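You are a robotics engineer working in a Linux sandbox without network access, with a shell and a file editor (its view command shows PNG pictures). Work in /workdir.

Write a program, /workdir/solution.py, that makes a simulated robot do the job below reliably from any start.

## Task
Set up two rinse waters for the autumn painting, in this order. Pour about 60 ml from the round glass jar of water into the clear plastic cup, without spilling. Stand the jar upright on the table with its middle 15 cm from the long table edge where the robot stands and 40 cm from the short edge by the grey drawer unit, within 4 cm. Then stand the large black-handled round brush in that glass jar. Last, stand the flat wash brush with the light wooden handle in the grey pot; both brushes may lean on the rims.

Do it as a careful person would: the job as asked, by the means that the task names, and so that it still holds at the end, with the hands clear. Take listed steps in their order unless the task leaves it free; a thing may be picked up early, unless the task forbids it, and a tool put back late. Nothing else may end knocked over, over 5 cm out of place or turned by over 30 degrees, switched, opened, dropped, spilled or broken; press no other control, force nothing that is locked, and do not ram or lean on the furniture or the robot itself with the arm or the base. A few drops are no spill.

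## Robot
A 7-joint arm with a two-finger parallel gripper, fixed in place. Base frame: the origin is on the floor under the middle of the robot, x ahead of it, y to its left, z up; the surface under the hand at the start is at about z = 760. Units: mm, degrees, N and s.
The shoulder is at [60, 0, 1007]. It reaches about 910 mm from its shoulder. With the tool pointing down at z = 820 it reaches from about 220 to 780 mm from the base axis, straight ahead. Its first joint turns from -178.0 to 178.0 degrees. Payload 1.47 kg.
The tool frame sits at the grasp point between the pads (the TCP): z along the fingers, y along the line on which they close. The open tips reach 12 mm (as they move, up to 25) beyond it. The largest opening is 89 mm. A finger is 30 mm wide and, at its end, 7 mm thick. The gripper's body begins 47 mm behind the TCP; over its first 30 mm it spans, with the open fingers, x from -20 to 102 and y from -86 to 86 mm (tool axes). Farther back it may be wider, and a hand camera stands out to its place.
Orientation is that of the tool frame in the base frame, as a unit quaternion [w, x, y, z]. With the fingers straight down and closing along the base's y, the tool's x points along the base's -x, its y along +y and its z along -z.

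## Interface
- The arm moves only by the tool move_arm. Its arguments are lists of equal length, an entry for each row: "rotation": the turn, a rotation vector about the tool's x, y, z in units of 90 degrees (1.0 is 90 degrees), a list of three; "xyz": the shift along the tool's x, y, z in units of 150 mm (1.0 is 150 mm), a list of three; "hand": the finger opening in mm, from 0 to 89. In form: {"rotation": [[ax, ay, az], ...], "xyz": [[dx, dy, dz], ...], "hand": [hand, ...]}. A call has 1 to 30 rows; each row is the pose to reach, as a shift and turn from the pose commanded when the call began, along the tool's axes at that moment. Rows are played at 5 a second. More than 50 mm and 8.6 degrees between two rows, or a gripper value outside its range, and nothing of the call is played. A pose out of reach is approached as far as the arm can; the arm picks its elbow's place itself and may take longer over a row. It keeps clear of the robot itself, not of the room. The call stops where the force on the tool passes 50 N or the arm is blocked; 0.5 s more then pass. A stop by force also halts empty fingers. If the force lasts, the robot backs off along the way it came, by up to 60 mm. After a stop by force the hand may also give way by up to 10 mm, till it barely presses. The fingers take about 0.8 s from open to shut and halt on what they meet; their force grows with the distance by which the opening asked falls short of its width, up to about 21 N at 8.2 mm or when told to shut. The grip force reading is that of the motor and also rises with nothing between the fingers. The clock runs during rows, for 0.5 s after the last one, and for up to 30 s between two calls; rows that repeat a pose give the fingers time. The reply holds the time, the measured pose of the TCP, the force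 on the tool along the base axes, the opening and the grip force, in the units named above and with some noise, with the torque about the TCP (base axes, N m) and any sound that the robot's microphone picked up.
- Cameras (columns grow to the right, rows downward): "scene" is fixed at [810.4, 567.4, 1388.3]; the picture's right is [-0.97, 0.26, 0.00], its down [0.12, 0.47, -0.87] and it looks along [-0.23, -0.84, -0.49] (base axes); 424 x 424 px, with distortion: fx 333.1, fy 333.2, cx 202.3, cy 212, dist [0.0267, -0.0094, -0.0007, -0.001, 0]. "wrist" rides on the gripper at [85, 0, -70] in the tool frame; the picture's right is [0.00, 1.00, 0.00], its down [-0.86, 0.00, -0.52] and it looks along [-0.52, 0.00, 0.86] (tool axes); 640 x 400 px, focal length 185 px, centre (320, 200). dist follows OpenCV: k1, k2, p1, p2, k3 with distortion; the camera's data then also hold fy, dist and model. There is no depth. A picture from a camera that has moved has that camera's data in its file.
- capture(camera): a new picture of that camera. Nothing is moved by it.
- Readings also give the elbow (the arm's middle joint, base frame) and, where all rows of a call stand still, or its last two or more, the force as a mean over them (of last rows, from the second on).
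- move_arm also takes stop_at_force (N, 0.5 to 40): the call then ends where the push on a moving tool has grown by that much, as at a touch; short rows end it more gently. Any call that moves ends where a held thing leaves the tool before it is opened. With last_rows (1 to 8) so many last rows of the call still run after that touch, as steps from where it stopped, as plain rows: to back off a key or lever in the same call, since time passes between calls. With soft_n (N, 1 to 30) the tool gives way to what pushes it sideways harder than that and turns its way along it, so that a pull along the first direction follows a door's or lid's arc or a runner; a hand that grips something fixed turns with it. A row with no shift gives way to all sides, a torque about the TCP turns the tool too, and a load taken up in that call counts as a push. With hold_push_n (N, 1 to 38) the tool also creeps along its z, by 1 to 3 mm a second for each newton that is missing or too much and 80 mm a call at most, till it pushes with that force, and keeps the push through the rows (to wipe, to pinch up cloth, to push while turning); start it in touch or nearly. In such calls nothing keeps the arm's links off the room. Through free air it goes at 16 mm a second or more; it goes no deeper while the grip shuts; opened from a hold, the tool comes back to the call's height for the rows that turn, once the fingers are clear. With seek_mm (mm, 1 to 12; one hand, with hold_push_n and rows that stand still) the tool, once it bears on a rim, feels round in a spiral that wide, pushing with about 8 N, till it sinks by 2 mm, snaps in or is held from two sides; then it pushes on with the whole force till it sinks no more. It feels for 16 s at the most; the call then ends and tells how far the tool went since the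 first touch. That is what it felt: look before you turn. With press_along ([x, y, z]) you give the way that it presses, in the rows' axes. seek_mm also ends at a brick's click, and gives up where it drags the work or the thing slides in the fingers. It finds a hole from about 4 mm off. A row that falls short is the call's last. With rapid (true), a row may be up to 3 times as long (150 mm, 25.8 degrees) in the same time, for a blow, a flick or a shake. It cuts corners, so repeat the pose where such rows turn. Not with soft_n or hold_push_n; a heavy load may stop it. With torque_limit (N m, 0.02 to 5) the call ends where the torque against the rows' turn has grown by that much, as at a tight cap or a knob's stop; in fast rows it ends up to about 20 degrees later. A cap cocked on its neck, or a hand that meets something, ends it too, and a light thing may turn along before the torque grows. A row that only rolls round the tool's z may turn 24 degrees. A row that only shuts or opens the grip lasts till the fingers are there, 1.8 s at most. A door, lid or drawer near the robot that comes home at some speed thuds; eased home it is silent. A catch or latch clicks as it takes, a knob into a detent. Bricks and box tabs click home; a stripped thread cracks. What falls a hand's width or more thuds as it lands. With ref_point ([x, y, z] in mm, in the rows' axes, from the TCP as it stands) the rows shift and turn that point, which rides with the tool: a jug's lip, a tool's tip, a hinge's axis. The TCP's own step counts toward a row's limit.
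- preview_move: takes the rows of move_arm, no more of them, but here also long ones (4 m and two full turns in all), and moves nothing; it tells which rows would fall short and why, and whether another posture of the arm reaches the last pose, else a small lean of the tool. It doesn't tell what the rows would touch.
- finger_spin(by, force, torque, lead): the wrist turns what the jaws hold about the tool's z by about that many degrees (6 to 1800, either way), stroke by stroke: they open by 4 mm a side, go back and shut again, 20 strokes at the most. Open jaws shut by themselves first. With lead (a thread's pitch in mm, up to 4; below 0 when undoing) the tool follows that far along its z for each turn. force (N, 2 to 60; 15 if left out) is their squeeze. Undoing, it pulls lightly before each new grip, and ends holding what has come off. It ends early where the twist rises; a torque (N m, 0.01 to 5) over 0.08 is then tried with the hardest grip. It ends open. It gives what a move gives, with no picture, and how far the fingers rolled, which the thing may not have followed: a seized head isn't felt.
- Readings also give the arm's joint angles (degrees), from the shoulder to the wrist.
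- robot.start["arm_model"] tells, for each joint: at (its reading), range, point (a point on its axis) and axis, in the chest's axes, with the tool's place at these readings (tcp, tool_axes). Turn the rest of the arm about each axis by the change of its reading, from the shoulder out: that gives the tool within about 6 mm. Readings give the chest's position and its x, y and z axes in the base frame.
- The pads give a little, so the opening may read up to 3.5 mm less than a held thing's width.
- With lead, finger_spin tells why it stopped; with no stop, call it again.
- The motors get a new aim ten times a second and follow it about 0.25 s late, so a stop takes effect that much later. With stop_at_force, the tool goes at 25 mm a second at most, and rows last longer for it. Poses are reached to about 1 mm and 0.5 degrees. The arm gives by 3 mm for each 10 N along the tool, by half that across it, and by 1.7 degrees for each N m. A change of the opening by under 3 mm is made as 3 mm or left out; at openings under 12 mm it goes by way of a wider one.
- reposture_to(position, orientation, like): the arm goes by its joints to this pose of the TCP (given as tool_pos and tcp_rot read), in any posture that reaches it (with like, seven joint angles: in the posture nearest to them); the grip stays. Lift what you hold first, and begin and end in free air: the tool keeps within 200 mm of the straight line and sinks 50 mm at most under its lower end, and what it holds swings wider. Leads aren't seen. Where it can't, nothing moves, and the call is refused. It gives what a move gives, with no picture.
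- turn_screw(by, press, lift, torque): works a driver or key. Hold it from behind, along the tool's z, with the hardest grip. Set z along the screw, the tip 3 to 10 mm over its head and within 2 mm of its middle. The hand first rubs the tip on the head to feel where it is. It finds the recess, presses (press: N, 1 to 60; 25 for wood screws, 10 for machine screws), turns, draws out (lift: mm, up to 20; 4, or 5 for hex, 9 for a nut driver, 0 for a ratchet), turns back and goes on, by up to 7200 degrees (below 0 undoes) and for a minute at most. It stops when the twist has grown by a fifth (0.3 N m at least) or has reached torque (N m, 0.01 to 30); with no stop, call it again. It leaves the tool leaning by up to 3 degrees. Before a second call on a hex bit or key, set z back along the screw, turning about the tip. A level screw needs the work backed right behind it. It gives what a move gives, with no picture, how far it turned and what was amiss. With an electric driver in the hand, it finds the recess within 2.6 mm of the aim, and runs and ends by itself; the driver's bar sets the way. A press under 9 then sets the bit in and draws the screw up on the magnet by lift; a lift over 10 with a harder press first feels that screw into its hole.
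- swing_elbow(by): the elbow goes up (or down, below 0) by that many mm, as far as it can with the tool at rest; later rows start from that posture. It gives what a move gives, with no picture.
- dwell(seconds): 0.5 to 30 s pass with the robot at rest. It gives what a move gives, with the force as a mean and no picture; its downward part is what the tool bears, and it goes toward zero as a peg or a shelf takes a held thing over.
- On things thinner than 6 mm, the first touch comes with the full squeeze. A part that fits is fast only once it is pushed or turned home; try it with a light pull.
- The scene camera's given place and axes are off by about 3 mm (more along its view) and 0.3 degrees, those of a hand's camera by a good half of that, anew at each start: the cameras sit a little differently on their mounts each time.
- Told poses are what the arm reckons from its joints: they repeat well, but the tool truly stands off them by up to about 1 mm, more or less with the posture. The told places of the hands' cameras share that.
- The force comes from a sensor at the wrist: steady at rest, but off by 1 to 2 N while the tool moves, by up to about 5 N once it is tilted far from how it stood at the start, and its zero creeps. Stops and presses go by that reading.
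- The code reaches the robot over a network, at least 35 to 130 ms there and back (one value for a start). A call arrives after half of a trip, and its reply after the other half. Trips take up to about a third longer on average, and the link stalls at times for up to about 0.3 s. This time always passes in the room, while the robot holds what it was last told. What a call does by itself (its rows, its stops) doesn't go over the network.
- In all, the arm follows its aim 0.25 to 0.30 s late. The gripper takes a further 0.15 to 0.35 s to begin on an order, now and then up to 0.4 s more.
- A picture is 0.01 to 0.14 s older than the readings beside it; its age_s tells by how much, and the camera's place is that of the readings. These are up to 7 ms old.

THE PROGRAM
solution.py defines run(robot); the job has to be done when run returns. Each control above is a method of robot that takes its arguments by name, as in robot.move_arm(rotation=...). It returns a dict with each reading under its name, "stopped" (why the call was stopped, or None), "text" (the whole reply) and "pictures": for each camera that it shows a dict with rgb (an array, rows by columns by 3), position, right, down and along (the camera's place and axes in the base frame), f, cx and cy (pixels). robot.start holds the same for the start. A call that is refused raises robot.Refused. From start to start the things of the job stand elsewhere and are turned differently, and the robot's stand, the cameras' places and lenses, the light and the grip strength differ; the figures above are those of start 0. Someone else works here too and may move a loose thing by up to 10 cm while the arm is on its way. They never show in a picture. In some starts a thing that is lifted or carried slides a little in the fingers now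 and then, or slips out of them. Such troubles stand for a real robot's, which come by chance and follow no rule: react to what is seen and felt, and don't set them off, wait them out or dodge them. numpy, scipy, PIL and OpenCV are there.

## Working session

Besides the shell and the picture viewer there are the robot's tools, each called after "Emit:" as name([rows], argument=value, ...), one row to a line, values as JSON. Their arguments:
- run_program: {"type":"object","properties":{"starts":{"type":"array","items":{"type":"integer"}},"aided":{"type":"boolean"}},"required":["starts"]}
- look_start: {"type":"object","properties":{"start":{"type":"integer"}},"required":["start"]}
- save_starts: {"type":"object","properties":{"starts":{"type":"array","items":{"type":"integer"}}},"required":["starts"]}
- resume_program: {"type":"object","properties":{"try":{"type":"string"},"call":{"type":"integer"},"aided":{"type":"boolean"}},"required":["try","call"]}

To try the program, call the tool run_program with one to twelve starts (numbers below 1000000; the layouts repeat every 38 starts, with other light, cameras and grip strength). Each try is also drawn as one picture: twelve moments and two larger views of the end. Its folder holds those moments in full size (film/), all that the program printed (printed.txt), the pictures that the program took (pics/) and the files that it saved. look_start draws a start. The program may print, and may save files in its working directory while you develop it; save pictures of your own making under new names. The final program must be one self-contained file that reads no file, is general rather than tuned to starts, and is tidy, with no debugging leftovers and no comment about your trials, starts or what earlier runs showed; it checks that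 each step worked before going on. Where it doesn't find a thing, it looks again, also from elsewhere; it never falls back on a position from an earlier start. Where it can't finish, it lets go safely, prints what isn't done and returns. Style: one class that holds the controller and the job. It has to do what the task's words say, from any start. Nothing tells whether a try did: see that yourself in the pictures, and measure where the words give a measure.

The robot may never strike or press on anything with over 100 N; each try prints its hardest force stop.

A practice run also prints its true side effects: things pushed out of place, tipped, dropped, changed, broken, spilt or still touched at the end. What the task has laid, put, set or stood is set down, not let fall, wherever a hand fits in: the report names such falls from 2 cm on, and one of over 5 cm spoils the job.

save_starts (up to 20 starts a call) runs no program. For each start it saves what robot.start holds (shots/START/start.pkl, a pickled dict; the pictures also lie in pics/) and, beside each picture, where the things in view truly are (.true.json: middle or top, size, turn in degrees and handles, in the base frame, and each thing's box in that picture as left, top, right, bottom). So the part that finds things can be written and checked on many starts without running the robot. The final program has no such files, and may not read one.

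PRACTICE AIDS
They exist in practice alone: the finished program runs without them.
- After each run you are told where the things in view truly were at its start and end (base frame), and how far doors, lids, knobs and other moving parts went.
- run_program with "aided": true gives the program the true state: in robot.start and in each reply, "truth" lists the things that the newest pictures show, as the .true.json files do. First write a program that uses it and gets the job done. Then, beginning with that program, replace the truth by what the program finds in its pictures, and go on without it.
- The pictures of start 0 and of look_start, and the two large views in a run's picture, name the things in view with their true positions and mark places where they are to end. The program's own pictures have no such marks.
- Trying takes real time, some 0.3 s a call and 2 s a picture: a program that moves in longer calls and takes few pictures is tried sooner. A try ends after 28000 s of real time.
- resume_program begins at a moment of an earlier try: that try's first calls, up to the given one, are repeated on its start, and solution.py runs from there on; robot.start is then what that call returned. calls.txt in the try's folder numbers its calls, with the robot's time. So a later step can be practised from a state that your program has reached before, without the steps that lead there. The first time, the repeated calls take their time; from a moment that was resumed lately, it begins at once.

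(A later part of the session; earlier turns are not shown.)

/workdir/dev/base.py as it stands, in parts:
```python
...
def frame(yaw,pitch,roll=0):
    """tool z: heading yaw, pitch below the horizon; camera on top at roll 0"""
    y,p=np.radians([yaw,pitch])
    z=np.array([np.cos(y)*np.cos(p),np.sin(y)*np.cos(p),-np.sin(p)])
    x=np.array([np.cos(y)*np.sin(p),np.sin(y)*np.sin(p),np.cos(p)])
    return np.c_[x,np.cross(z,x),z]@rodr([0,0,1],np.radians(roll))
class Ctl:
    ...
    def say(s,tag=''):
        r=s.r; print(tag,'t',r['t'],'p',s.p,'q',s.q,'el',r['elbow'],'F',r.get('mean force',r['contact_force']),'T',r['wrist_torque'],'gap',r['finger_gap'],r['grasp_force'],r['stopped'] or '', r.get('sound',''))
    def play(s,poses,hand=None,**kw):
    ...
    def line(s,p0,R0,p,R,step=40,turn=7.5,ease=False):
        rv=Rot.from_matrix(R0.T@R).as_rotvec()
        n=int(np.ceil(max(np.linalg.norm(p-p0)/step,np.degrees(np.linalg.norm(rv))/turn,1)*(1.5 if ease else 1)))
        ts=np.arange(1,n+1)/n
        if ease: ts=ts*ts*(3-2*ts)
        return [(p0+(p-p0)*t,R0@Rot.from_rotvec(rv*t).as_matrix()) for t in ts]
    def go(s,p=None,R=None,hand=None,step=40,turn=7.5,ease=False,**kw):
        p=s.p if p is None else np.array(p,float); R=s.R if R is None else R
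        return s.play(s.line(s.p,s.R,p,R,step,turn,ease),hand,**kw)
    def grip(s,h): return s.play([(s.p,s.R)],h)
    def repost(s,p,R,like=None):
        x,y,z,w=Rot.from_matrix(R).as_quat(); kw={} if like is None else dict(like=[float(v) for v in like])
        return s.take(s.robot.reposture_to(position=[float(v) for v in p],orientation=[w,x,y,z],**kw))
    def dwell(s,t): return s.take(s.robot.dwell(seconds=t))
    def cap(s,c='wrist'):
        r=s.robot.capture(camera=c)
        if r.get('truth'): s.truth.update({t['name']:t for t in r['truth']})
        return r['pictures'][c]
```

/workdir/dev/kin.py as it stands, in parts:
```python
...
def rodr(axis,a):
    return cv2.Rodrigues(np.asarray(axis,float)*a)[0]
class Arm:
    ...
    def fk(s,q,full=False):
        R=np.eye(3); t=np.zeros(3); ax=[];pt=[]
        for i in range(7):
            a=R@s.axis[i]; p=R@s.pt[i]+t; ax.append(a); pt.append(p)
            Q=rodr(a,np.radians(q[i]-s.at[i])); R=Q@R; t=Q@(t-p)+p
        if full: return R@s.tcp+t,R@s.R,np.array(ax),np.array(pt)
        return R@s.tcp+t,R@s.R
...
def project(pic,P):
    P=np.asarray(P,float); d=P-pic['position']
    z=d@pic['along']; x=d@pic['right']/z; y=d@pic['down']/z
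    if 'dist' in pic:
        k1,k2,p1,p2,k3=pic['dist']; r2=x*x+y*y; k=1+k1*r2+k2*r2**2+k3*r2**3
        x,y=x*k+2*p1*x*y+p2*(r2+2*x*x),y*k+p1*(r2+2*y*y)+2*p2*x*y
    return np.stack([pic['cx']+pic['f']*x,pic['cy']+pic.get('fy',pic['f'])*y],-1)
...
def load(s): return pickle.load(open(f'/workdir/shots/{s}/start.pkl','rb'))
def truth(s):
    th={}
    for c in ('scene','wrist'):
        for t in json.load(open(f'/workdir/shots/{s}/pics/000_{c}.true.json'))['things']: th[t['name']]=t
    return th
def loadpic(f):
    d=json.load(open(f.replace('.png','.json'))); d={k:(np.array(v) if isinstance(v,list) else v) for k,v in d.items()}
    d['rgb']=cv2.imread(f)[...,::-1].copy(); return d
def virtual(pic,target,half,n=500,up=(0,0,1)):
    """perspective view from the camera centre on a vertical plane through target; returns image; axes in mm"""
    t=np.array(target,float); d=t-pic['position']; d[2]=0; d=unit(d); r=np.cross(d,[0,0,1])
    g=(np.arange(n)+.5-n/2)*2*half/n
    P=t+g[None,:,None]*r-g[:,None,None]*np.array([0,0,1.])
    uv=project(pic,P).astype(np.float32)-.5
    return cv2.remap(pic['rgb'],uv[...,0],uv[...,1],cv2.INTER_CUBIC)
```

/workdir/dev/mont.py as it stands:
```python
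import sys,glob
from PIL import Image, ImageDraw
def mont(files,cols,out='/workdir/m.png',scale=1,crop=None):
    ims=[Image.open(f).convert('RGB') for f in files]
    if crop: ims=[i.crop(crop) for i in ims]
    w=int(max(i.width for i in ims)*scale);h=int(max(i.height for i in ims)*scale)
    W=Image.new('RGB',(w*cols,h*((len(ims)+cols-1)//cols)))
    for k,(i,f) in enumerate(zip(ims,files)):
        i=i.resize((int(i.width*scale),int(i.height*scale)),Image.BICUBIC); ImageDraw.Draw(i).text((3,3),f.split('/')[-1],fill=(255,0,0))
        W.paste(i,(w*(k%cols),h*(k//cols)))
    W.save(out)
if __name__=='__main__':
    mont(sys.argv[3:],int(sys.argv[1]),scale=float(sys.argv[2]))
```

View /workdir/m.png

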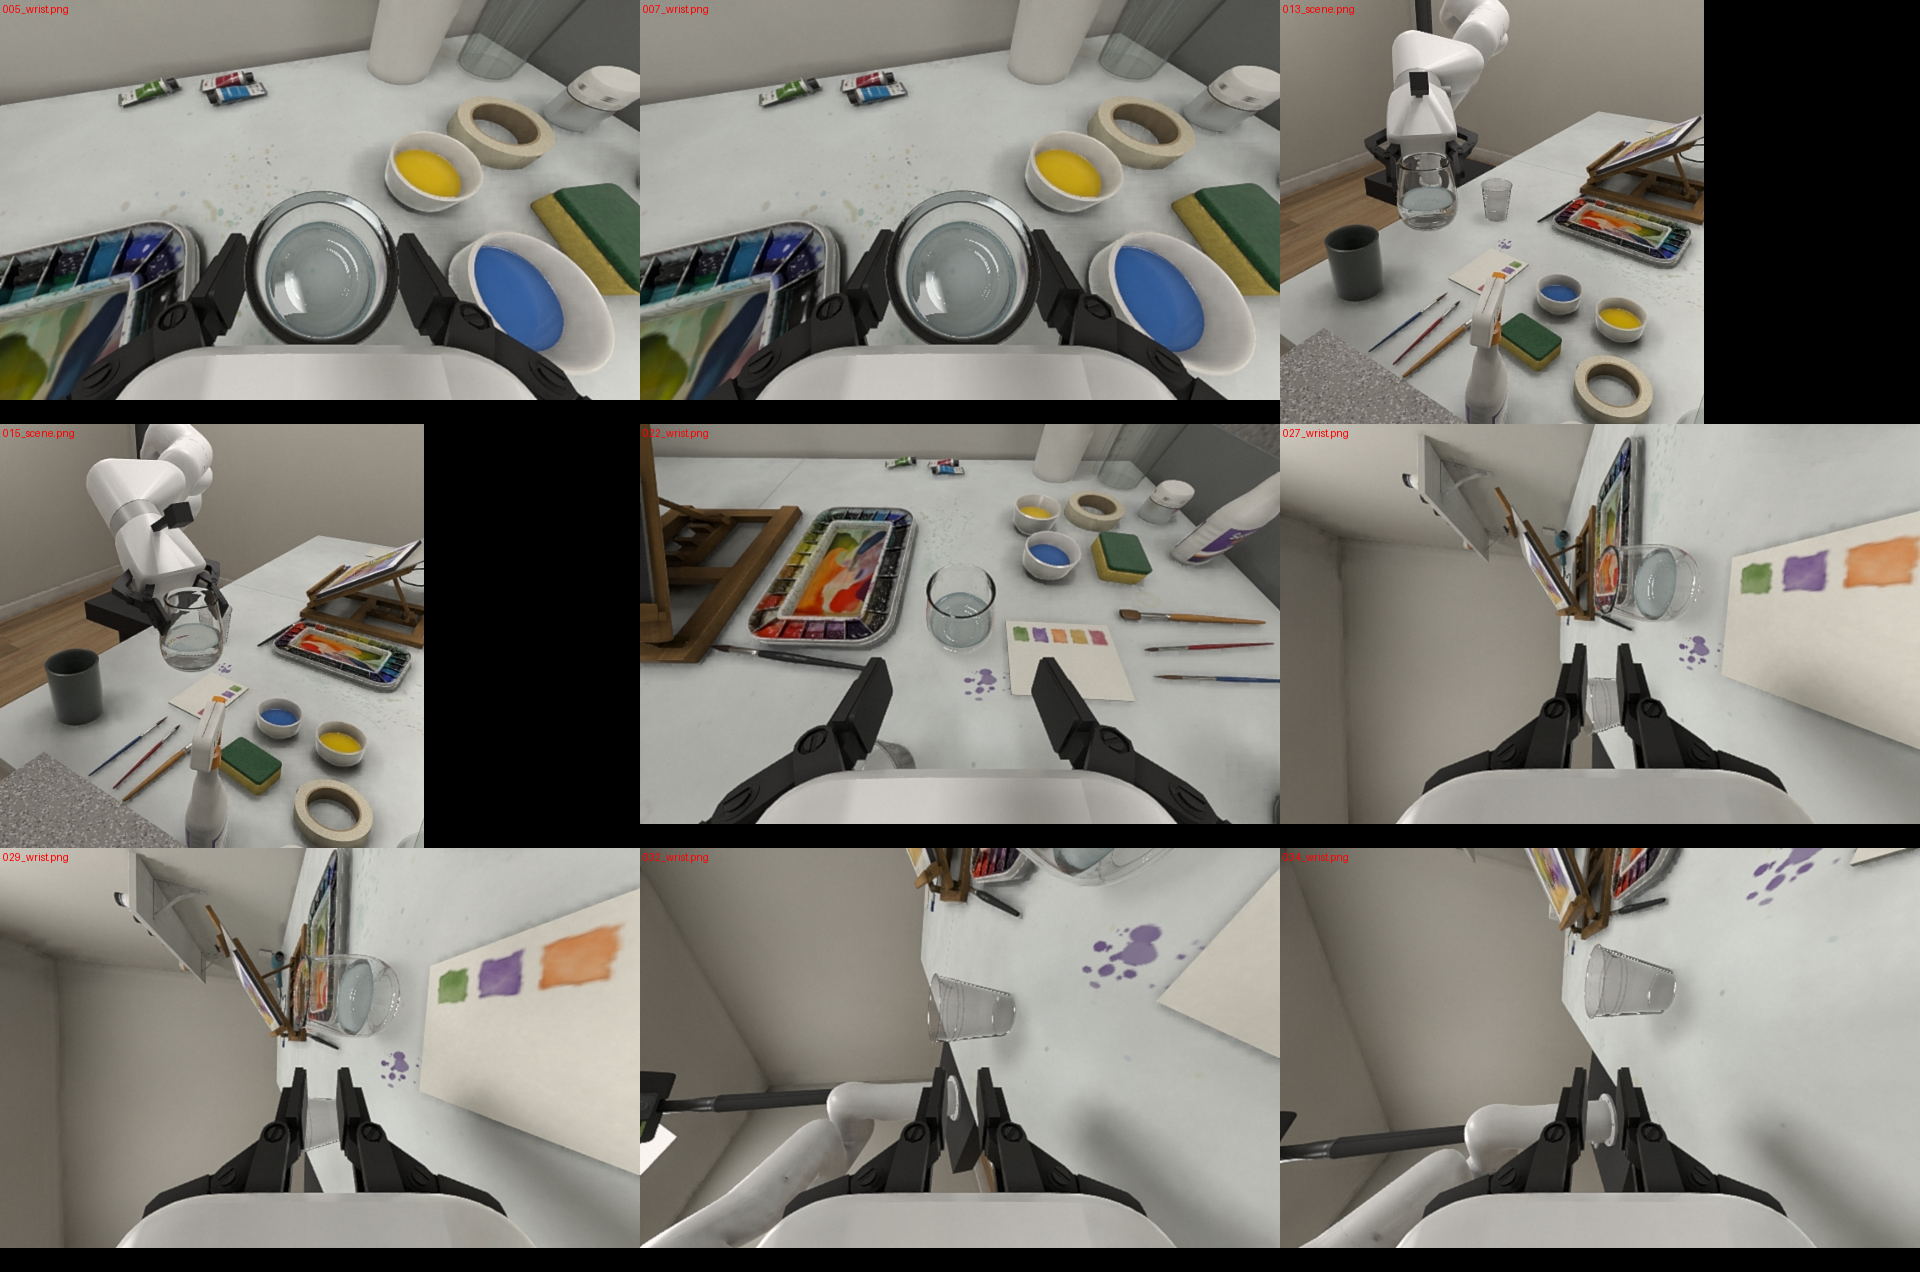

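```bash
cd /workdir && python3 -c "
import sys; sys.path.insert(0,'dev')
from kin import *
d='runs/006_start21/pics/'
out=[]
for f,t in [('029_wrist',(561,-200,808)),('013_scene',(560,-560,1049)),('032_wrist',(392,-125,808))]:
    im=virtual(loadpic(d+f+'.png'),t,64,640)
    im=np.clip((im.astype(float)-im.mean())*1.8+150,0,255).astype(np.uint8)
    for k in range(-60,61,10):
        cv2.line(im,(320+k*5,0),(320+k*5,12),(255,0,0),1)
    for h in range(0,101,10):
        y=320-(h-48)*5
        for k in range(-60,61,10): cv2.circle(im,(320+k*5,y),1,(255,0,0),-1)
        cv2.putText(im,str(h),(0,y),0,.4,(255,255,0))
    out.append(im)
cv2.imwrite('m.png',np.hstack(out)[...,::-1])
"
```

```text
(no output)
```

View /workdir/m.png

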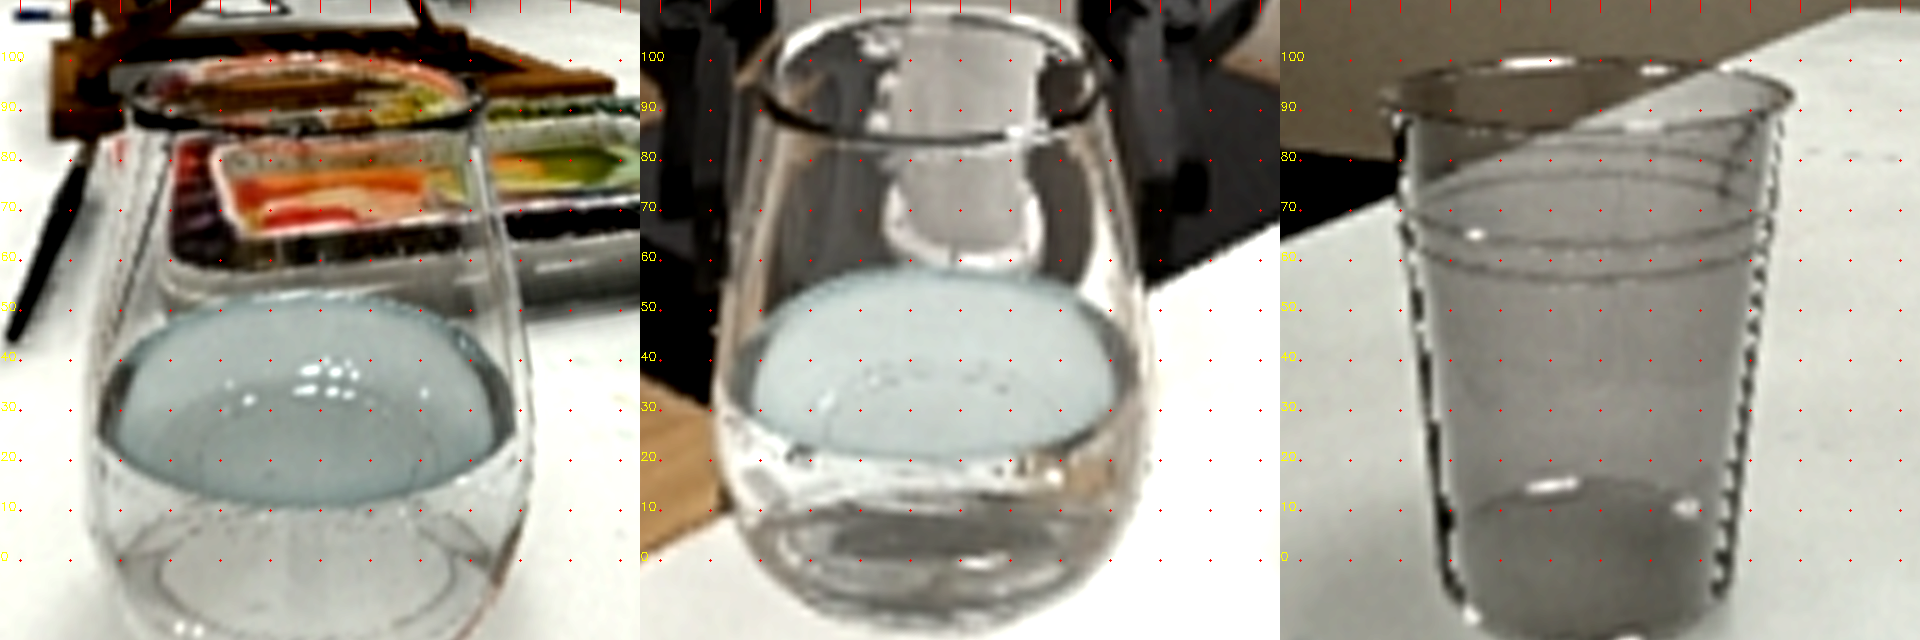

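```bash
cd /workdir && cat > solution.py <<'EOF'
import sys,os; sys.path.insert(0,'/workdir/dev')
from base import *
H=np.linspace(0,96,49); RAD=np.interp(H,[0,4,10,20,33,55,70,83,96],[29,34,38.5,42,43.5,42.2,40.3,38,35])
def liph(th,ahead,clear=7):
    t=np.radians(th); s=(RAD-35)*np.cos(t)+(H-96)*np.sin(t)+ahead; z=-(RAD-35)*np.sin(t)+(H-96)*np.cos(t)
    d=s+39; m=(np.abs(d)<clear+2)|(d>0)
    return np.max((-z+np.sqrt(np.maximum(clear**2-np.maximum(-d-2,0)**2,0)))[m])
def run(robot):
    k=int(os.getcwd().split('start')[-1])//38
    rate,ahead=[(2,5),(5,5),(10,5),(20,5),(40,5),(10,20)][k]
    c=Ctl(robot)
    J=np.array(c.truth['glass water jar']['centre']); C=np.array(c.truth['clear plastic cup']['centre'])
    c.repost([500,-200,1100],frame(0,60),like=[-30,-10,0,100,0,60,0])
    yaw=np.degrees(np.arctan2(J[1],J[0]-60)); R=frame(yaw,30); G=np.array([J[0],J[1],760+78])
    c.go(G-R[:,2]*130,R); c.cap(); J=np.array(c.truth['glass water jar']['centre']); G=np.array([J[0],J[1],760+78])
    c.go(G,R,step=20); c.grip(0)
    c.go(G+[0,0,130],R,step=30,ease=True); c.cap()
    hd=np.radians(70); h=np.array([np.cos(hd),np.sin(hd),0]); R0=frame(70,30); ax=np.cross([0,0,1],h)
    def pose(th):
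        Q=rodr(ax,np.radians(th)); return np.array([C[0],C[1],856+liph(th,ahead)])+h*ahead-Q@(h*35+[0,0,18]),Q@R0
    c.go(*pose(0),step=35,turn=6,ease=True)
    def sweep(a,b,rate): return [pose(t) for t in np.linspace(a,b,int(np.ceil(abs(b-a)/rate*5))+1)[1:]]
    c.play(sweep(0,50,20)); c.cap(); C=np.array(c.truth['clear plastic cup']['centre']); c.play([pose(50)]); c.dwell(1); f0=c.r['mean force'][2]; c.cap()
    c.play(sweep(50,56,10)+sweep(56,77,rate)); c.cap()
    c.play([pose(77)]*6+sweep(77,50,40)); c.dwell(1.5); f1=c.r['mean force'][2]; c.cap(); c.cap('scene')
    print('rate',rate,'ahead',ahead,'F',f0,f1,'ml',round((f1-f0)*102))
EOF
```

```text
(no output)
```

Emit:
run_program(starts=[21,59,97,135,173,211], aided=true)

```text
start 21: the program ran to its end; ended at 40 s after 20 calls; force stops 0; side effects: water jar tipped; water jar is still touched; picture: runs/007_start21/film.png
truly, at the start (base frame, mm): glass water jar middle [746.0, -211.0, 808.0], turned -21.0 degrees; clear plastic cup middle [392.0, -125.0, 808.0], turned -127.0 degrees; painting table front top [325.0, 180.0, 760.0], turned -90.0 degrees; large round brush middle [517.0, 25.0, 766.0], turned 82.0 degrees; flat wash brush middle [580.0, -550.0, 766.0], turned 86.0 degrees; grey brush pot middle [333.0, -539.0, 820.0], turned 106.0 degrees; autumn painting middle [648.0, 297.0, 898.0], turned -90.0 degrees; easel frame middle [654.0, 284.0, 887.0], turned to 33.2 degrees (shut 33.0, open 60.0); mixing tray middle [682.0, -3.0, 771.0], turned -91.0 degrees; paint palette middle [688.0, -6.0, 771.0], turned -91.0 degrees
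truly, at the end (base frame, mm): glass water jar middle [374.0, -173.0, 909.0], turned 63.0 degrees; clear plastic cup middle [392.0, -125.0, 808.0], turned -127.0 degrees; painting table front top [325.0, 180.0, 760.0], turned -90.0 degrees; large round brush middle [517.0, 25.0, 766.0], turned 82.0 degrees; flat wash brush middle [580.0, -550.0, 766.0], turned 86.0 degrees; grey brush pot middle [333.0, -539.0, 820.0], turned 106.0 degrees; colour swatch panel middle [520.0, -340.0, 762.0], turned -93.0 degrees; mixing tray middle [682.0, -3.0, 771.0], turned -91.0 degrees; paint palette middle [688.0, -6.0, 771.0], turned -91.0 degrees; blue wash dish middle [690.0, -350.0, 781.0], turned -90.0 degrees; rigger brush middle [490.0, -550.0, 763.0], turned 88.0 degrees
truly, parts that move: easel frame turns from 33 (shut) to 60 (open) degrees: 33.2 at the start, 33.2 to 33.2 on the way, 33.2 at the end
rate 2 ahead 5 F -3.33 -2.57 ml 78

start 59: the program ran to its end; ended at 34 s after 19 calls; force stops 0; side effects: water jar tipped; water jar is still touched; picture: runs/007_start59/film.png
truly, at the start (base frame, mm): glass water jar middle [746.0, -211.0, 808.0], turned -21.0 degrees; clear plastic cup middle [392.0, -125.0, 808.0], turned -127.0 degrees; painting table front top [325.0, 180.0, 760.0], turned -90.0 degrees; large round brush middle [517.0, 25.0, 766.0], turned 82.0 degrees; flat wash brush middle [580.0, -550.0, 766.0], turned 86.0 degrees; grey brush pot middle [333.0, -539.0, 820.0], turned 106.0 degrees; colour swatch panel middle [520.0, -340.0, 762.0], turned -93.0 degrees
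truly, at the end (base frame, mm): glass water jar middle [373.0, -176.0, 910.0], turned 63.0 degrees; clear plastic cup middle [392.0, -125.0, 808.0], turned -127.0 degrees; painting table front top [325.0, 180.0, 760.0], turned -90.0 degrees; large round brush middle [517.0, 25.0, 766.0], turned 82.0 degrees; flat wash brush middle [580.0, -550.0, 766.0], turned 86.0 degrees; grey brush pot middle [333.0, -539.0, 820.0], turned 106.0 degrees; colour swatch panel middle [520.0, -340.0, 762.0], turned -93.0 degrees; mixing tray middle [682.0, -3.0, 771.0], turned -91.0 degrees; paint palette middle [688.0, -6.0, 771.0], turned -91.0 degrees; blue wash dish middle [690.0, -350.0, 781.0], turned -90.0 degrees; rigger brush middle [490.0, -550.0, 763.0], turned 88.0 degrees
rate 5 ahead 5 F -2.91 -2.45 ml 47

start 97: the program ran to its end; ended at 33 s after 19 calls; force stops 0; side effects: water jar tipped; water jar is still touched; picture: runs/007_start97/film.png
truly, at the start (base frame, mm): glass water jar middle [746.0, -211.0, 808.0], turned -21.0 degrees; clear plastic cup middle [392.0, -125.0, 808.0], turned -127.0 degrees; painting table front top [325.0, 180.0, 760.0], turned -90.0 degrees; large round brush middle [517.0, 25.0, 766.0], turned 82.0 degrees; flat wash brush middle [580.0, -550.0, 766.0], turned 86.0 degrees; grey brush pot middle [333.0, -539.0, 820.0], turned 106.0 degrees; colour swatch panel middle [520.0, -340.0, 762.0], turned -93.0 degrees; rigger brush middle [490.0, -550.0, 763.0], turned 88.0 degrees
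truly, at the end (base frame, mm): glass water jar middle [373.0, -176.0, 909.0], turned 65.0 degrees; clear plastic cup middle [392.0, -125.0, 808.0], turned -127.0 degrees; painting table front top [325.0, 180.0, 760.0], turned -90.0 degrees; large round brush middle [517.0, 25.0, 766.0], turned 82.0 degrees; flat wash brush middle [580.0, -550.0, 766.0], turned 86.0 degrees; grey brush pot middle [333.0, -539.0, 820.0], turned 106.0 degrees; colour swatch panel middle [520.0, -340.0, 762.0], turned -93.0 degrees; mixing tray middle [682.0, -3.0, 771.0], turned -91.0 degrees; paint palette middle [688.0, -6.0, 771.0], turned -91.0 degrees; blue wash dish middle [690.0, -350.0, 781.0], turned -90.0 degrees; rigger brush middle [490.0, -550.0, 763.0], turned 88.0 degrees
rate 10 ahead 5 F -3.48 -2.75 ml 74

start 135: the program ran to its end; ended at 31 s after 19 calls; force stops 0; side effects: water jar tipped; water jar is still touched; picture: runs/007_start135/film.png
truly, at the start (base frame, mm): glass water jar middle [746.0, -211.0, 808.0], turned -21.0 degrees; clear plastic cup middle [392.0, -125.0, 808.0], turned -127.0 degrees; painting table front top [325.0, 180.0, 760.0], turned -90.0 degrees; large round brush middle [517.0, 25.0, 766.0], turned 82.0 degrees; flat wash brush middle [580.0, -550.0, 766.0], turned 86.0 degrees; grey brush pot middle [333.0, -539.0, 820.0], turned 106.0 degrees; colour swatch panel middle [520.0, -340.0, 762.0], turned -93.0 degrees; rigger brush middle [490.0, -550.0, 763.0], turned 88.0 degrees; fine round brush middle [535.0, -550.0, 763.0], turned 93.0 degrees
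truly, at the end (base frame, mm): glass water jar middle [373.0, -176.0, 909.0], turned 65.0 degrees; clear plastic cup middle [392.0, -125.0, 808.0], turned -127.0 degrees; painting table front top [325.0, 180.0, 760.0], turned -90.0 degrees; large round brush middle [517.0, 25.0, 766.0], turned 82.0 degrees; flat wash brush middle [580.0, -550.0, 766.0], turned 86.0 degrees; grey brush pot middle [333.0, -539.0, 820.0], turned 106.0 degrees; colour swatch panel middle [520.0, -340.0, 762.0], turned -93.0 degrees; mixing tray middle [682.0, -3.0, 771.0], turned -91.0 degrees; paint palette middle [688.0, -6.0, 771.0], turned -91.0 degrees; blue wash dish middle [690.0, -350.0, 781.0], turned -90.0 degrees; rigger brush middle [490.0, -550.0, 763.0], turned 88.0 degrees; fine round brush middle [535.0, -550.0, 763.0], turned 93.0 degrees
rate 20 ahead 5 F -3.27 -2.61 ml 67

start 173: the program ran to its end; ended at 31 s after 19 calls; force stops 0; side effects: water jar tipped; water jar is still touched; picture: runs/007_start173/film.png
truly, at the start (base frame, mm): glass water jar middle [746.0, -211.0, 808.0], turned -21.0 degrees; clear plastic cup middle [392.0, -125.0, 808.0], turned -127.0 degrees; painting table front top [325.0, 180.0, 760.0], turned -90.0 degrees; large round brush middle [517.0, 25.0, 766.0], turned 82.0 degrees; flat wash brush middle [580.0, -550.0, 766.0], turned 86.0 degrees; grey brush pot middle [333.0, -539.0, 820.0], turned 106.0 degrees
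truly, at the end (base frame, mm): glass water jar middle [374.0, -175.0, 909.0], turned 64.0 degrees; clear plastic cup middle [392.0, -125.0, 808.0], turned -127.0 degrees; large round brush middle [517.0, 25.0, 766.0], turned 82.0 degrees; flat wash brush middle [580.0, -550.0, 766.0], turned 86.0 degrees; grey brush pot middle [333.0, -539.0, 820.0], turned 106.0 degrees; colour swatch panel middle [520.0, -340.0, 762.0], turned -93.0 degrees; mixing tray middle [682.0, -3.0, 771.0], turned -91.0 degrees; paint palette middle [688.0, -6.0, 771.0], turned -91.0 degrees; blue wash dish middle [690.0, -350.0, 781.0], turned -90.0 degrees; rigger brush middle [490.0, -550.0, 763.0], turned 88.0 degrees
rate 40 ahead 5 F -3.58 -2.95 ml 64

start 211: the program ran to its end; ended at 32 s after 19 calls; force stops 0; side effects: water jar tipped; water jar is still touched; picture: runs/007_start211/film.png
truly, at the start (base frame, mm): glass water jar middle [746.0, -211.0, 808.0], turned -21.0 degrees; clear plastic cup middle [392.0, -125.0, 808.0], turned -127.0 degrees; painting table front top [325.0, 180.0, 760.0], turned -90.0 degrees; large round brush middle [517.0, 25.0, 766.0], turned 82.0 degrees; flat wash brush middle [580.0, -550.0, 766.0], turned 86.0 degrees; grey brush pot middle [333.0, -539.0, 820.0], turned 106.0 degrees; autumn painting middle [648.0, 297.0, 898.0], turned -90.0 degrees; easel frame middle [654.0, 284.0, 887.0], turned to 33.2 degrees (shut 33.0, open 60.0)
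truly, at the end (base frame, mm): glass water jar middle [378.0, -162.0, 917.0], turned 64.0 degrees; clear plastic cup middle [392.0, -125.0, 808.0], turned -127.0 degrees; painting table front top [325.0, 180.0, 760.0], turned -90.0 degrees; large round brush middle [517.0, 25.0, 766.0], turned 82.0 degrees; flat wash brush middle [580.0, -550.0, 766.0], turned 86.0 degrees; grey brush pot middle [333.0, -539.0, 820.0], turned 106.0 degrees; colour swatch panel middle [520.0, -340.0, 762.0], turned -93.0 degrees; mixing tray middle [682.0, -3.0, 771.0], turned -91.0 degrees; paint palette middle [688.0, -6.0, 771.0], turned -91.0 degrees; blue wash dish middle [690.0, -350.0, 781.0], turned -90.0 degrees
truly, parts that move: easel frame turns from 33 (shut) to 60 (open) degrees: 33.2 at the start, 33.2 to 33.2 on the way, 33.2 at the end
rate 10 ahead 20 F -3.16 -2.71 ml 46
```

```bash
cd /workdir && python3 -c "
import sys,glob; sys.path.insert(0,'dev')
from mont import mont
fs=[];gs=[]
for k in (-2,-1):
  for s in [21, 59, 97, 135, 173, 211]:
    fs.append(sorted(glob.glob(f'runs/007_start{s}/pics/*wrist.png'))[k])
mont(fs,6,scale=1.3,crop=(200,10,440,360))
mont([sorted(glob.glob(f'runs/007_start{s}/pics/*scene.png'))[-1] for s in [21, 59, 97, 135, 173, 211]],3,scale=1.2,out='m2.png')
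"
```

```text
(no output)
```

View /workdir/m.png

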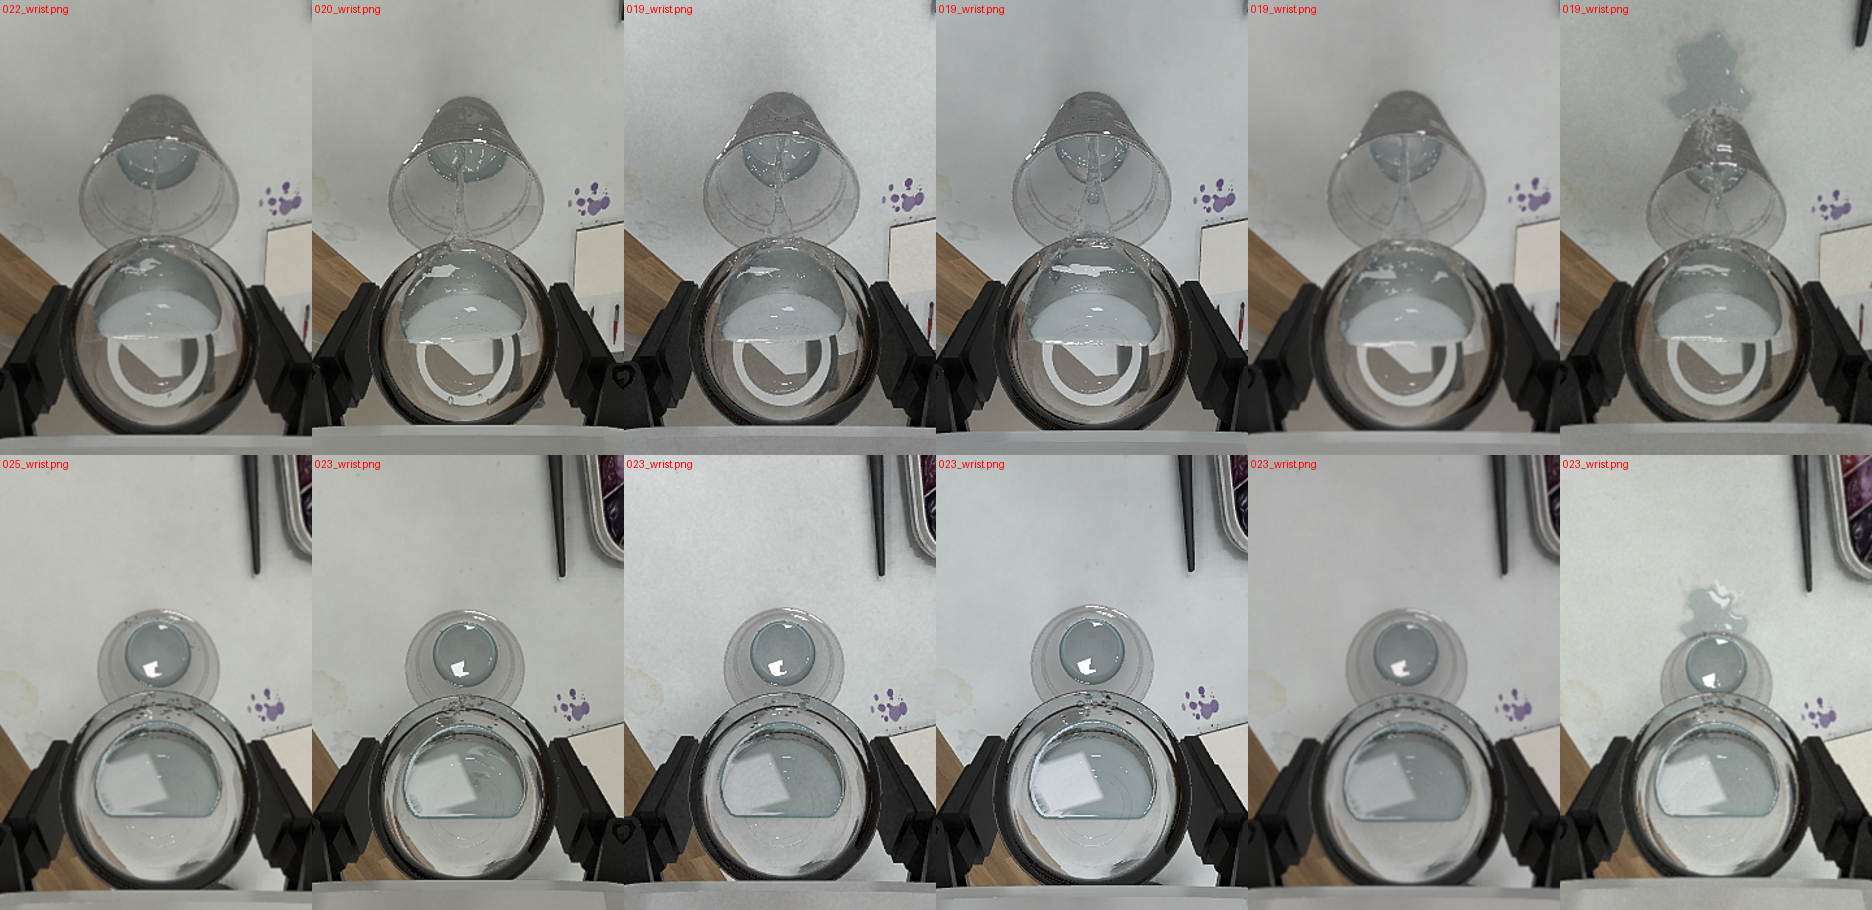

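```bash
cd /workdir/dev && cat > iktest.py <<'EOF'
from base import *
import re
a=Arm(load(0))
def parse(f):
    out=[]
    for l in open(f):
        m=re.search(r'p \[([^\]]*)\] q \[([^\]]*)\]',l)
        if m: out.append(np.array(m.group(2).split(),float))
    return out
c=Ctl.__new__(Ctl)
def sim(q0,q1,W,k=0,ref=None):
    p0,R0=a.fk(q0);p1,R1=a.fk(q1); q=q0.copy()
    for p,R in c.line(p0,R0,p1,R1,10,2):
        for it in range(3):
            P,Q,ax,pt=a.fk(q,True)
            e=np.r_[p-P,200*Rot.from_matrix(R@Q.T).as_rotvec()]
            J=np.vstack([np.cross(ax,P-pt).T,200*ax.T])*W
            q=q+W*np.degrees(J.T@np.linalg.solve(J@J.T+1*np.eye(6),e))
    return q
for f,sl in [('../runs/004_start0/printed.txt',slice(1,None)),('../runs/005_start21/printed.txt',slice(13,23)),('../runs/006_start21/printed.txt',slice(1,None))]:
    qs=parse(f)[sl]
    for q0,q1 in zip(qs,qs[1:]):
        if np.abs(q1-q0).max()>5: print(q1, sim(q0,q1,np.ones(7))-q1)
    print()
EOF
python3 iktest.py
```

```text
[-18.5  23.5 -55.2  77.8  46.3  74.9 -66.1] [ 0.1  0.  -0.1 -0.   0.1  0.  -0. ]
[-22.5  43.4 -60.6  68.9  51.   49.6 -22.5] [ 0.7  1.  -1.9 -0.2  1.9  0.8 -0.6]
[ -6.4  22.4 -48.1  83.3  53.6  61.2 -67.3] [-1.1 -0.5  1.7  0.1 -0.9 -0.5  0.3]
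[  4.1  18.7 -38.   92.5  61.8  45.9 -73.1] [ 1.5  0.4 -1.9 -0.1  0.8  0.5 -0.3]
[   3.9   27.5  -27.3   96.1   92.1   41.  -103.2] [-1.3 -0.3  1.7 -0.  -0.6 -0.6 -0. ]
[-15.3  65.8 -25.   28.1  72.5  76.8 -81.4] [ 0.2  0.1 -0.8  0.   0.8  0.2 -0.1]
[ -26.3   57.8  -21.9   50.4   73.5  101.6 -115.2] [-0.5 -0.2  1.2  0.  -0.9 -0.4  0.1]
[ -20.1   13.4  -35.7  119.1   57.8   91.5 -139.2] [ 0.7  0.1 -0.7 -0.   0.1  0.2 -0.1]
[-18.9 -32.7  -9.2 128.7  31.3  63.9 -66.6] [-1.1  0.1  0.8 -0.1  0.6  0.3 -0.4]
[-28.5 -13.9  30.  105.4   7.3  51.6   0.3] [-1.  -0.1  0.9 -0.   0.4  0.  -0.3]
[-26.7  13.6  29.8  95.7 -14.   28.    9. ] [-0.8  0.1  0.9 -0.  -0.5  0.1  0.3]
[-39.  -22.1  19.6 122.1  16.2  60.3 -25.4] [ 1.3  0.2 -1.1  0.  -0.6 -0.1  0.4]

[  52.4   41.2  -70.   123.8  147.8   27.1 -114.4] [ -5.9  -7.6   6.6  -1.5   4.1  -4.1 -11.1]
[  40.1   51.9  -61.1  110.5  147.5   27.8 -107.8] [-0.3 -0.4  0.4 -0.1  0.1 -0.2 -0.5]
[  30.8   60.8  -55.7   96.4  147.3   25.4 -104.3] [ 0.5  0.6 -0.7  0.1 -0.2  0.4  0.9]
[ 32.5  44.9 -56.1  97.7 123.3  17.7 -91.7] [-0.2 -0.2  0.4 -0.1  0.  -0.2 -0.3]
[   8.5   17.3  -69.9  125.5   52.6  103.1 -152.8] [ 0.7  0.7 -1.  -0.1  0.3  0.5 -0.3]
[  16.2  -17.6  -58.1  136.8   14.9   64.2 -117.1] [ 0.1 -0.  -0.   0.  -0.  -0.   0. ]

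[  53.5   40.9  -71.3  124.   146.5   26.8 -113.2] [-2.7 -4.1  3.1 -0.8  1.9 -2.3 -5.6]
[  32.1   61.3  -57.4   97.1  146.1   26.2 -101.9] [-0.4 -0.5  0.6 -0.1  0.1 -0.4 -0.8]
[ 33.   44.9 -57.2  97.9 121.8  18.4 -90. ] [ 0.5  0.5 -0.8  0.1  0.   0.5  0.6]
[  1.4  43.3 -66.1  88.9  93.7  27.5 -62.9] [ 0.4  0.7 -1.   0.   0.7  0.7  0.1]
[-17.2  48.8 -55.3  67.9  96.1  49.1 -74. ] [ 0.5  0.5 -1.3  0.   0.9  0.6  0.1]
[  29.1   -8.   -51.1  134.6  111.6   16.4 -129.3] [-0.6  0.1  0.6  0.  -0.   0.1  0.1]
[  25.3   22.7  -53.5  138.   135.4   47.  -142.2] [-2.4 -1.1  2.5 -0.2 -0.1 -1.  -1.1]
[  24.5  -19.1  -59.4  152.   121.8   21.9 -156.4] [-0.3  0.1  0.3  0.  -0.1  0.1  0.2]
[  67.3  -28.4 -113.3  111.2   39.3   62.4 -109.6] [ 0.3  0.3 -0.4 -0.   0.4  0.2 -0.2]
[  73.1  -29.4 -124.5  111.7   55.5   70.4  -42.8] [-0.5 -0.3  0.6  0.  -0.4 -0.3  0.2]
[  85.6  -51.3 -134.1   96.2   32.8   81.   -46.7] [ 0.2  0.1 -0.2 -0.   0.2  0.1 -0.1]
[  96.1  -64.2 -136.5   74.     9.   112.9  -52.7] [ 0.2  0.2 -0.4 -0.   0.3  0.  -0.2]
[  78.5  -48.7 -137.1   98.1   16.7  102.5  -57.5] [-0.7 -0.5  0.9  0.  -0.5 -0.2  0.5]
```

```bash
cd /workdir && cat > solution.py <<'EOF'
import sys,os; sys.path.insert(0,'/workdir/dev')
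from base import *
def run(robot):
    c=Ctl(robot); out=[]
    cam=robot.start['pictures']['scene']; print(cam['position'],cam['along'])
    def shot(q,hand):
        p,R=c.arm.fk(q); c.repost(p,R,like=q); c.grip(hand); c.say(); out.append((c.q,c.p,c.R,c.cap('scene')))
    for q,h in [([0,5,0,95,0,80,0],89),([0,5,0,95,0,80,90],89),([0,5,0,95,0,80,90],14),([0,5,0,95,0,80,0],0),([0,15,0,95,-90,0,0],80),([0,15,0,95,90,0,0],80),([0,15,0,95,0,0,0],80),([0,15,0,95,170,0,0],80),([0,90,-90,20,0,0,0],80),([0,80,90,20,0,0,0],80)]:
        if q[1]>70: q=[-20,75,q[2],20,0,0,0]
        try: shot(np.array(q,float),h)
        except robot.Refused as e: print(e)
    pickle.dump(out,open('/workdir/dev/shape.pkl','wb'))
EOF
```

```text
(no output)
```

Emit:
run_program(starts=[5])

```text
start 5: the program ran to its end; ended at 34 s after 26 calls; force stops 0; side effects: none; picture: runs/008_start5/film.png
truly, at the start (base frame, mm): glass water jar middle [903.0, -209.0, 808.0], turned 34.0 degrees; clear plastic cup middle [356.0, 127.0, 808.0], turned -164.0 degrees; painting table front top [325.0, 180.0, 760.0], turned -90.0 degrees; large round brush middle [517.0, 25.0, 766.0], turned 82.0 degrees; flat wash brush middle [580.0, -550.0, 766.0], turned 86.0 degrees; grey brush pot middle [338.0, -617.0, 820.0], turned 163.0 degrees; colour swatch panel middle [520.0, -340.0, 762.0], turned -93.0 degrees; mixing tray middle [682.0, -3.0, 771.0], turned -91.0 degrees; paint palette middle [688.0, -6.0, 771.0], turned -91.0 degrees; blue wash dish middle [690.0, -350.0, 781.0], turned -90.0 degrees
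truly, at the end (base frame, mm): glass water jar middle [903.0, -209.0, 808.0], turned 34.0 degrees; clear plastic cup middle [356.0, 127.0, 808.0], turned -164.0 degrees; painting table front top [325.0, 180.0, 760.0], turned -90.0 degrees; large round brush middle [517.0, 25.0, 766.0], turned 82.0 degrees; flat wash brush middle [580.0, -550.0, 766.0], turned 86.0 degrees; grey brush pot middle [338.0, -617.0, 820.0], turned 163.0 degrees; easel top clamp middle [806.0, 282.0, 1006.0], slid to -0.0 (shut 0.0, open 85.0); paint palette middle [688.0, -6.0, 771.0], turned -91.0 degrees; mixing tray middle [682.0, -3.0, 771.0], turned -91.0 degrees; easel frame middle [654.0, 284.0, 887.0], turned to 33.2 degrees (shut 33.0, open 60.0); autumn painting middle [648.0, 297.0, 898.0], turned -90.0 degrees; grey drawing board middle [678.0, 351.0, 908.0], turned -90.0 degrees; table easel middle [680.0, 275.0, 784.0], turned -90.0 degrees; lid middle [1036.0, -129.0, 770.0], turned -170.0 degrees
truly, parts that move: easel frame turns from 33 (shut) to 60 (open) degrees: 33.2 at the start, 33.2 to 33.2 on the way, 33.2 at the end; easel top clamp slides from 0 (shut) to 85 (open) mm: -0 at the start, -0 to -0 on the way, -0 at the end
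[ 511.   776.7 1400.9] [-0.1 -0.9 -0.4]
 t 4.7 p [ 564.2   -0.3 1064.4] q [-6.   5.   6.3 95.  -0.4 80.   0.2] el [138.0, -2.0, 1294.2] F [0.1, 0.2, -0.03] T [-0.01, 0.02, 0.0] gap 88.8 0.0  
 t 8.2 p [ 564.2   -0.  1064.5] q [-2.7  4.8  2.9 95.2 -0.3 79.8 90.1] el [136.9, -1.0, 1295.1] F [0.14, 0.2, -0.1] T [-0.02, 0.01, 0.0] gap 88.8 0.1  
 t 10.9 p [ 564.2   -0.  1064.6] q [-2.7  4.8  2.9 95.2 -0.3 79.8 90.1] el [136.9, -1.0, 1295.1] F [0.17, 0.22, -0.12] T [-0.01, 0.03, 0.0] gap 13.7 0.0  
 t 14.9 p [ 564.1    0.2 1064.4] q [-5.2  4.9  5.4 95.1 -0.3 80.   0.3] el [137.0, -2.0, 1293.9] F [0.02, 0.12, -0.09] T [-0.03, -0.01, -0.01] gap 0.0 19.7  
 t 19.4 p [ 766.5   75.5 1147.5] q [  0.9  15.   -1.1  94.9 -90.7  -0.3   1. ] el [185.9, 0.9, 1276.1] F [0.1, 0.05, -0.23] T [0.02, -0.05, 0.02] gap 79.9 0.0  
 t 24.6 p [ 767.1  -75.8 1147.3] q [-2.7 15.   3.2 95.1 88.6 -0.6  0.7] el [187.0, -2.9, 1275.8] F [-0.02, 0.0, -0.11] T [0.01, -0.04, 0.0] gap 79.9 0.1  
 t 28.1 p [ 792.8   -0.1 1219.1] q [ 0.  15.   0.1 95.   0.6 -0.1 -0.5] el [186.9, -0.1, 1275.9] F [-0.06, 0.01, -0.12] T [0.02, 0.01, 0.02] gap 79.9 0.1  
 t 33.2 p [ 741.1  -13.2 1077.7] q [  3.6  15.   -3.3  95.3 165.4   0.2   5.2] el [186.0, 5.0, 1277.2] F [-0.21, 0.16, -0.33] T [0.01, -0.06, 0.0] gap 79.9 0.1  
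it found no way there; nothing moved
it found no way there; nothing moved
```

```bash
cd /workdir/dev && cat > shape.py <<'EOF'
from base import *
out=pickle.load(open('shape.pkl','rb')); a=Arm(load(0))
def rect(pic,o,e1,e2,r1,r2,sc=2):
    g1=np.arange(r1[0],r1[1],1/sc); g2=np.arange(r2[0],r2[1],1/sc)
    P=o+g1[None,:,None]*e1+g2[:,None,None]*e2
    uv=project(pic,P).astype(np.float32)-.5
    im=cv2.remap(pic['rgb'],uv[...,0],uv[...,1],cv2.INTER_CUBIC)
    for x in range(r1[0],r1[1],20):
        for y in range(r2[0],r2[1],20):
            cv2.circle(im,((x-r1[0])*sc,(y-r2[0])*sc),2 if x%100==0 and y%100==0 or x==0 or y==0 else 1,(255,0,0),-1)
    return im
ims=[]
for k,ax in [(0,0),(3,0),(1,1),(2,1)]:
    q,p,R,pic=out[k]; ims.append(rect(pic,p,R[:,ax],R[:,2],(-120,120),(-320,40)))
cv2.imwrite('../m.png',np.hstack(ims)[...,::-1])
ims=[]
for k in (4,5,6,7):
    q,p,R,pic=out[k]; P,Q,ax,pt=a.fk(q,True); ims.append(rect(pic,pt[4],-ax[4],-np.cross(ax[4],[0,1,0]),(-300,420),(-140,140),1 ))
    ims[-1]=cv2.resize(ims[-1],None,fx=1.3,fy=1.3)
cv2.imwrite('../m2.png',np.vstack([np.hstack(ims[:2]),np.hstack(ims[2:])])[...,::-1])
EOF
python3 shape.py
```

```text
(no output)
```

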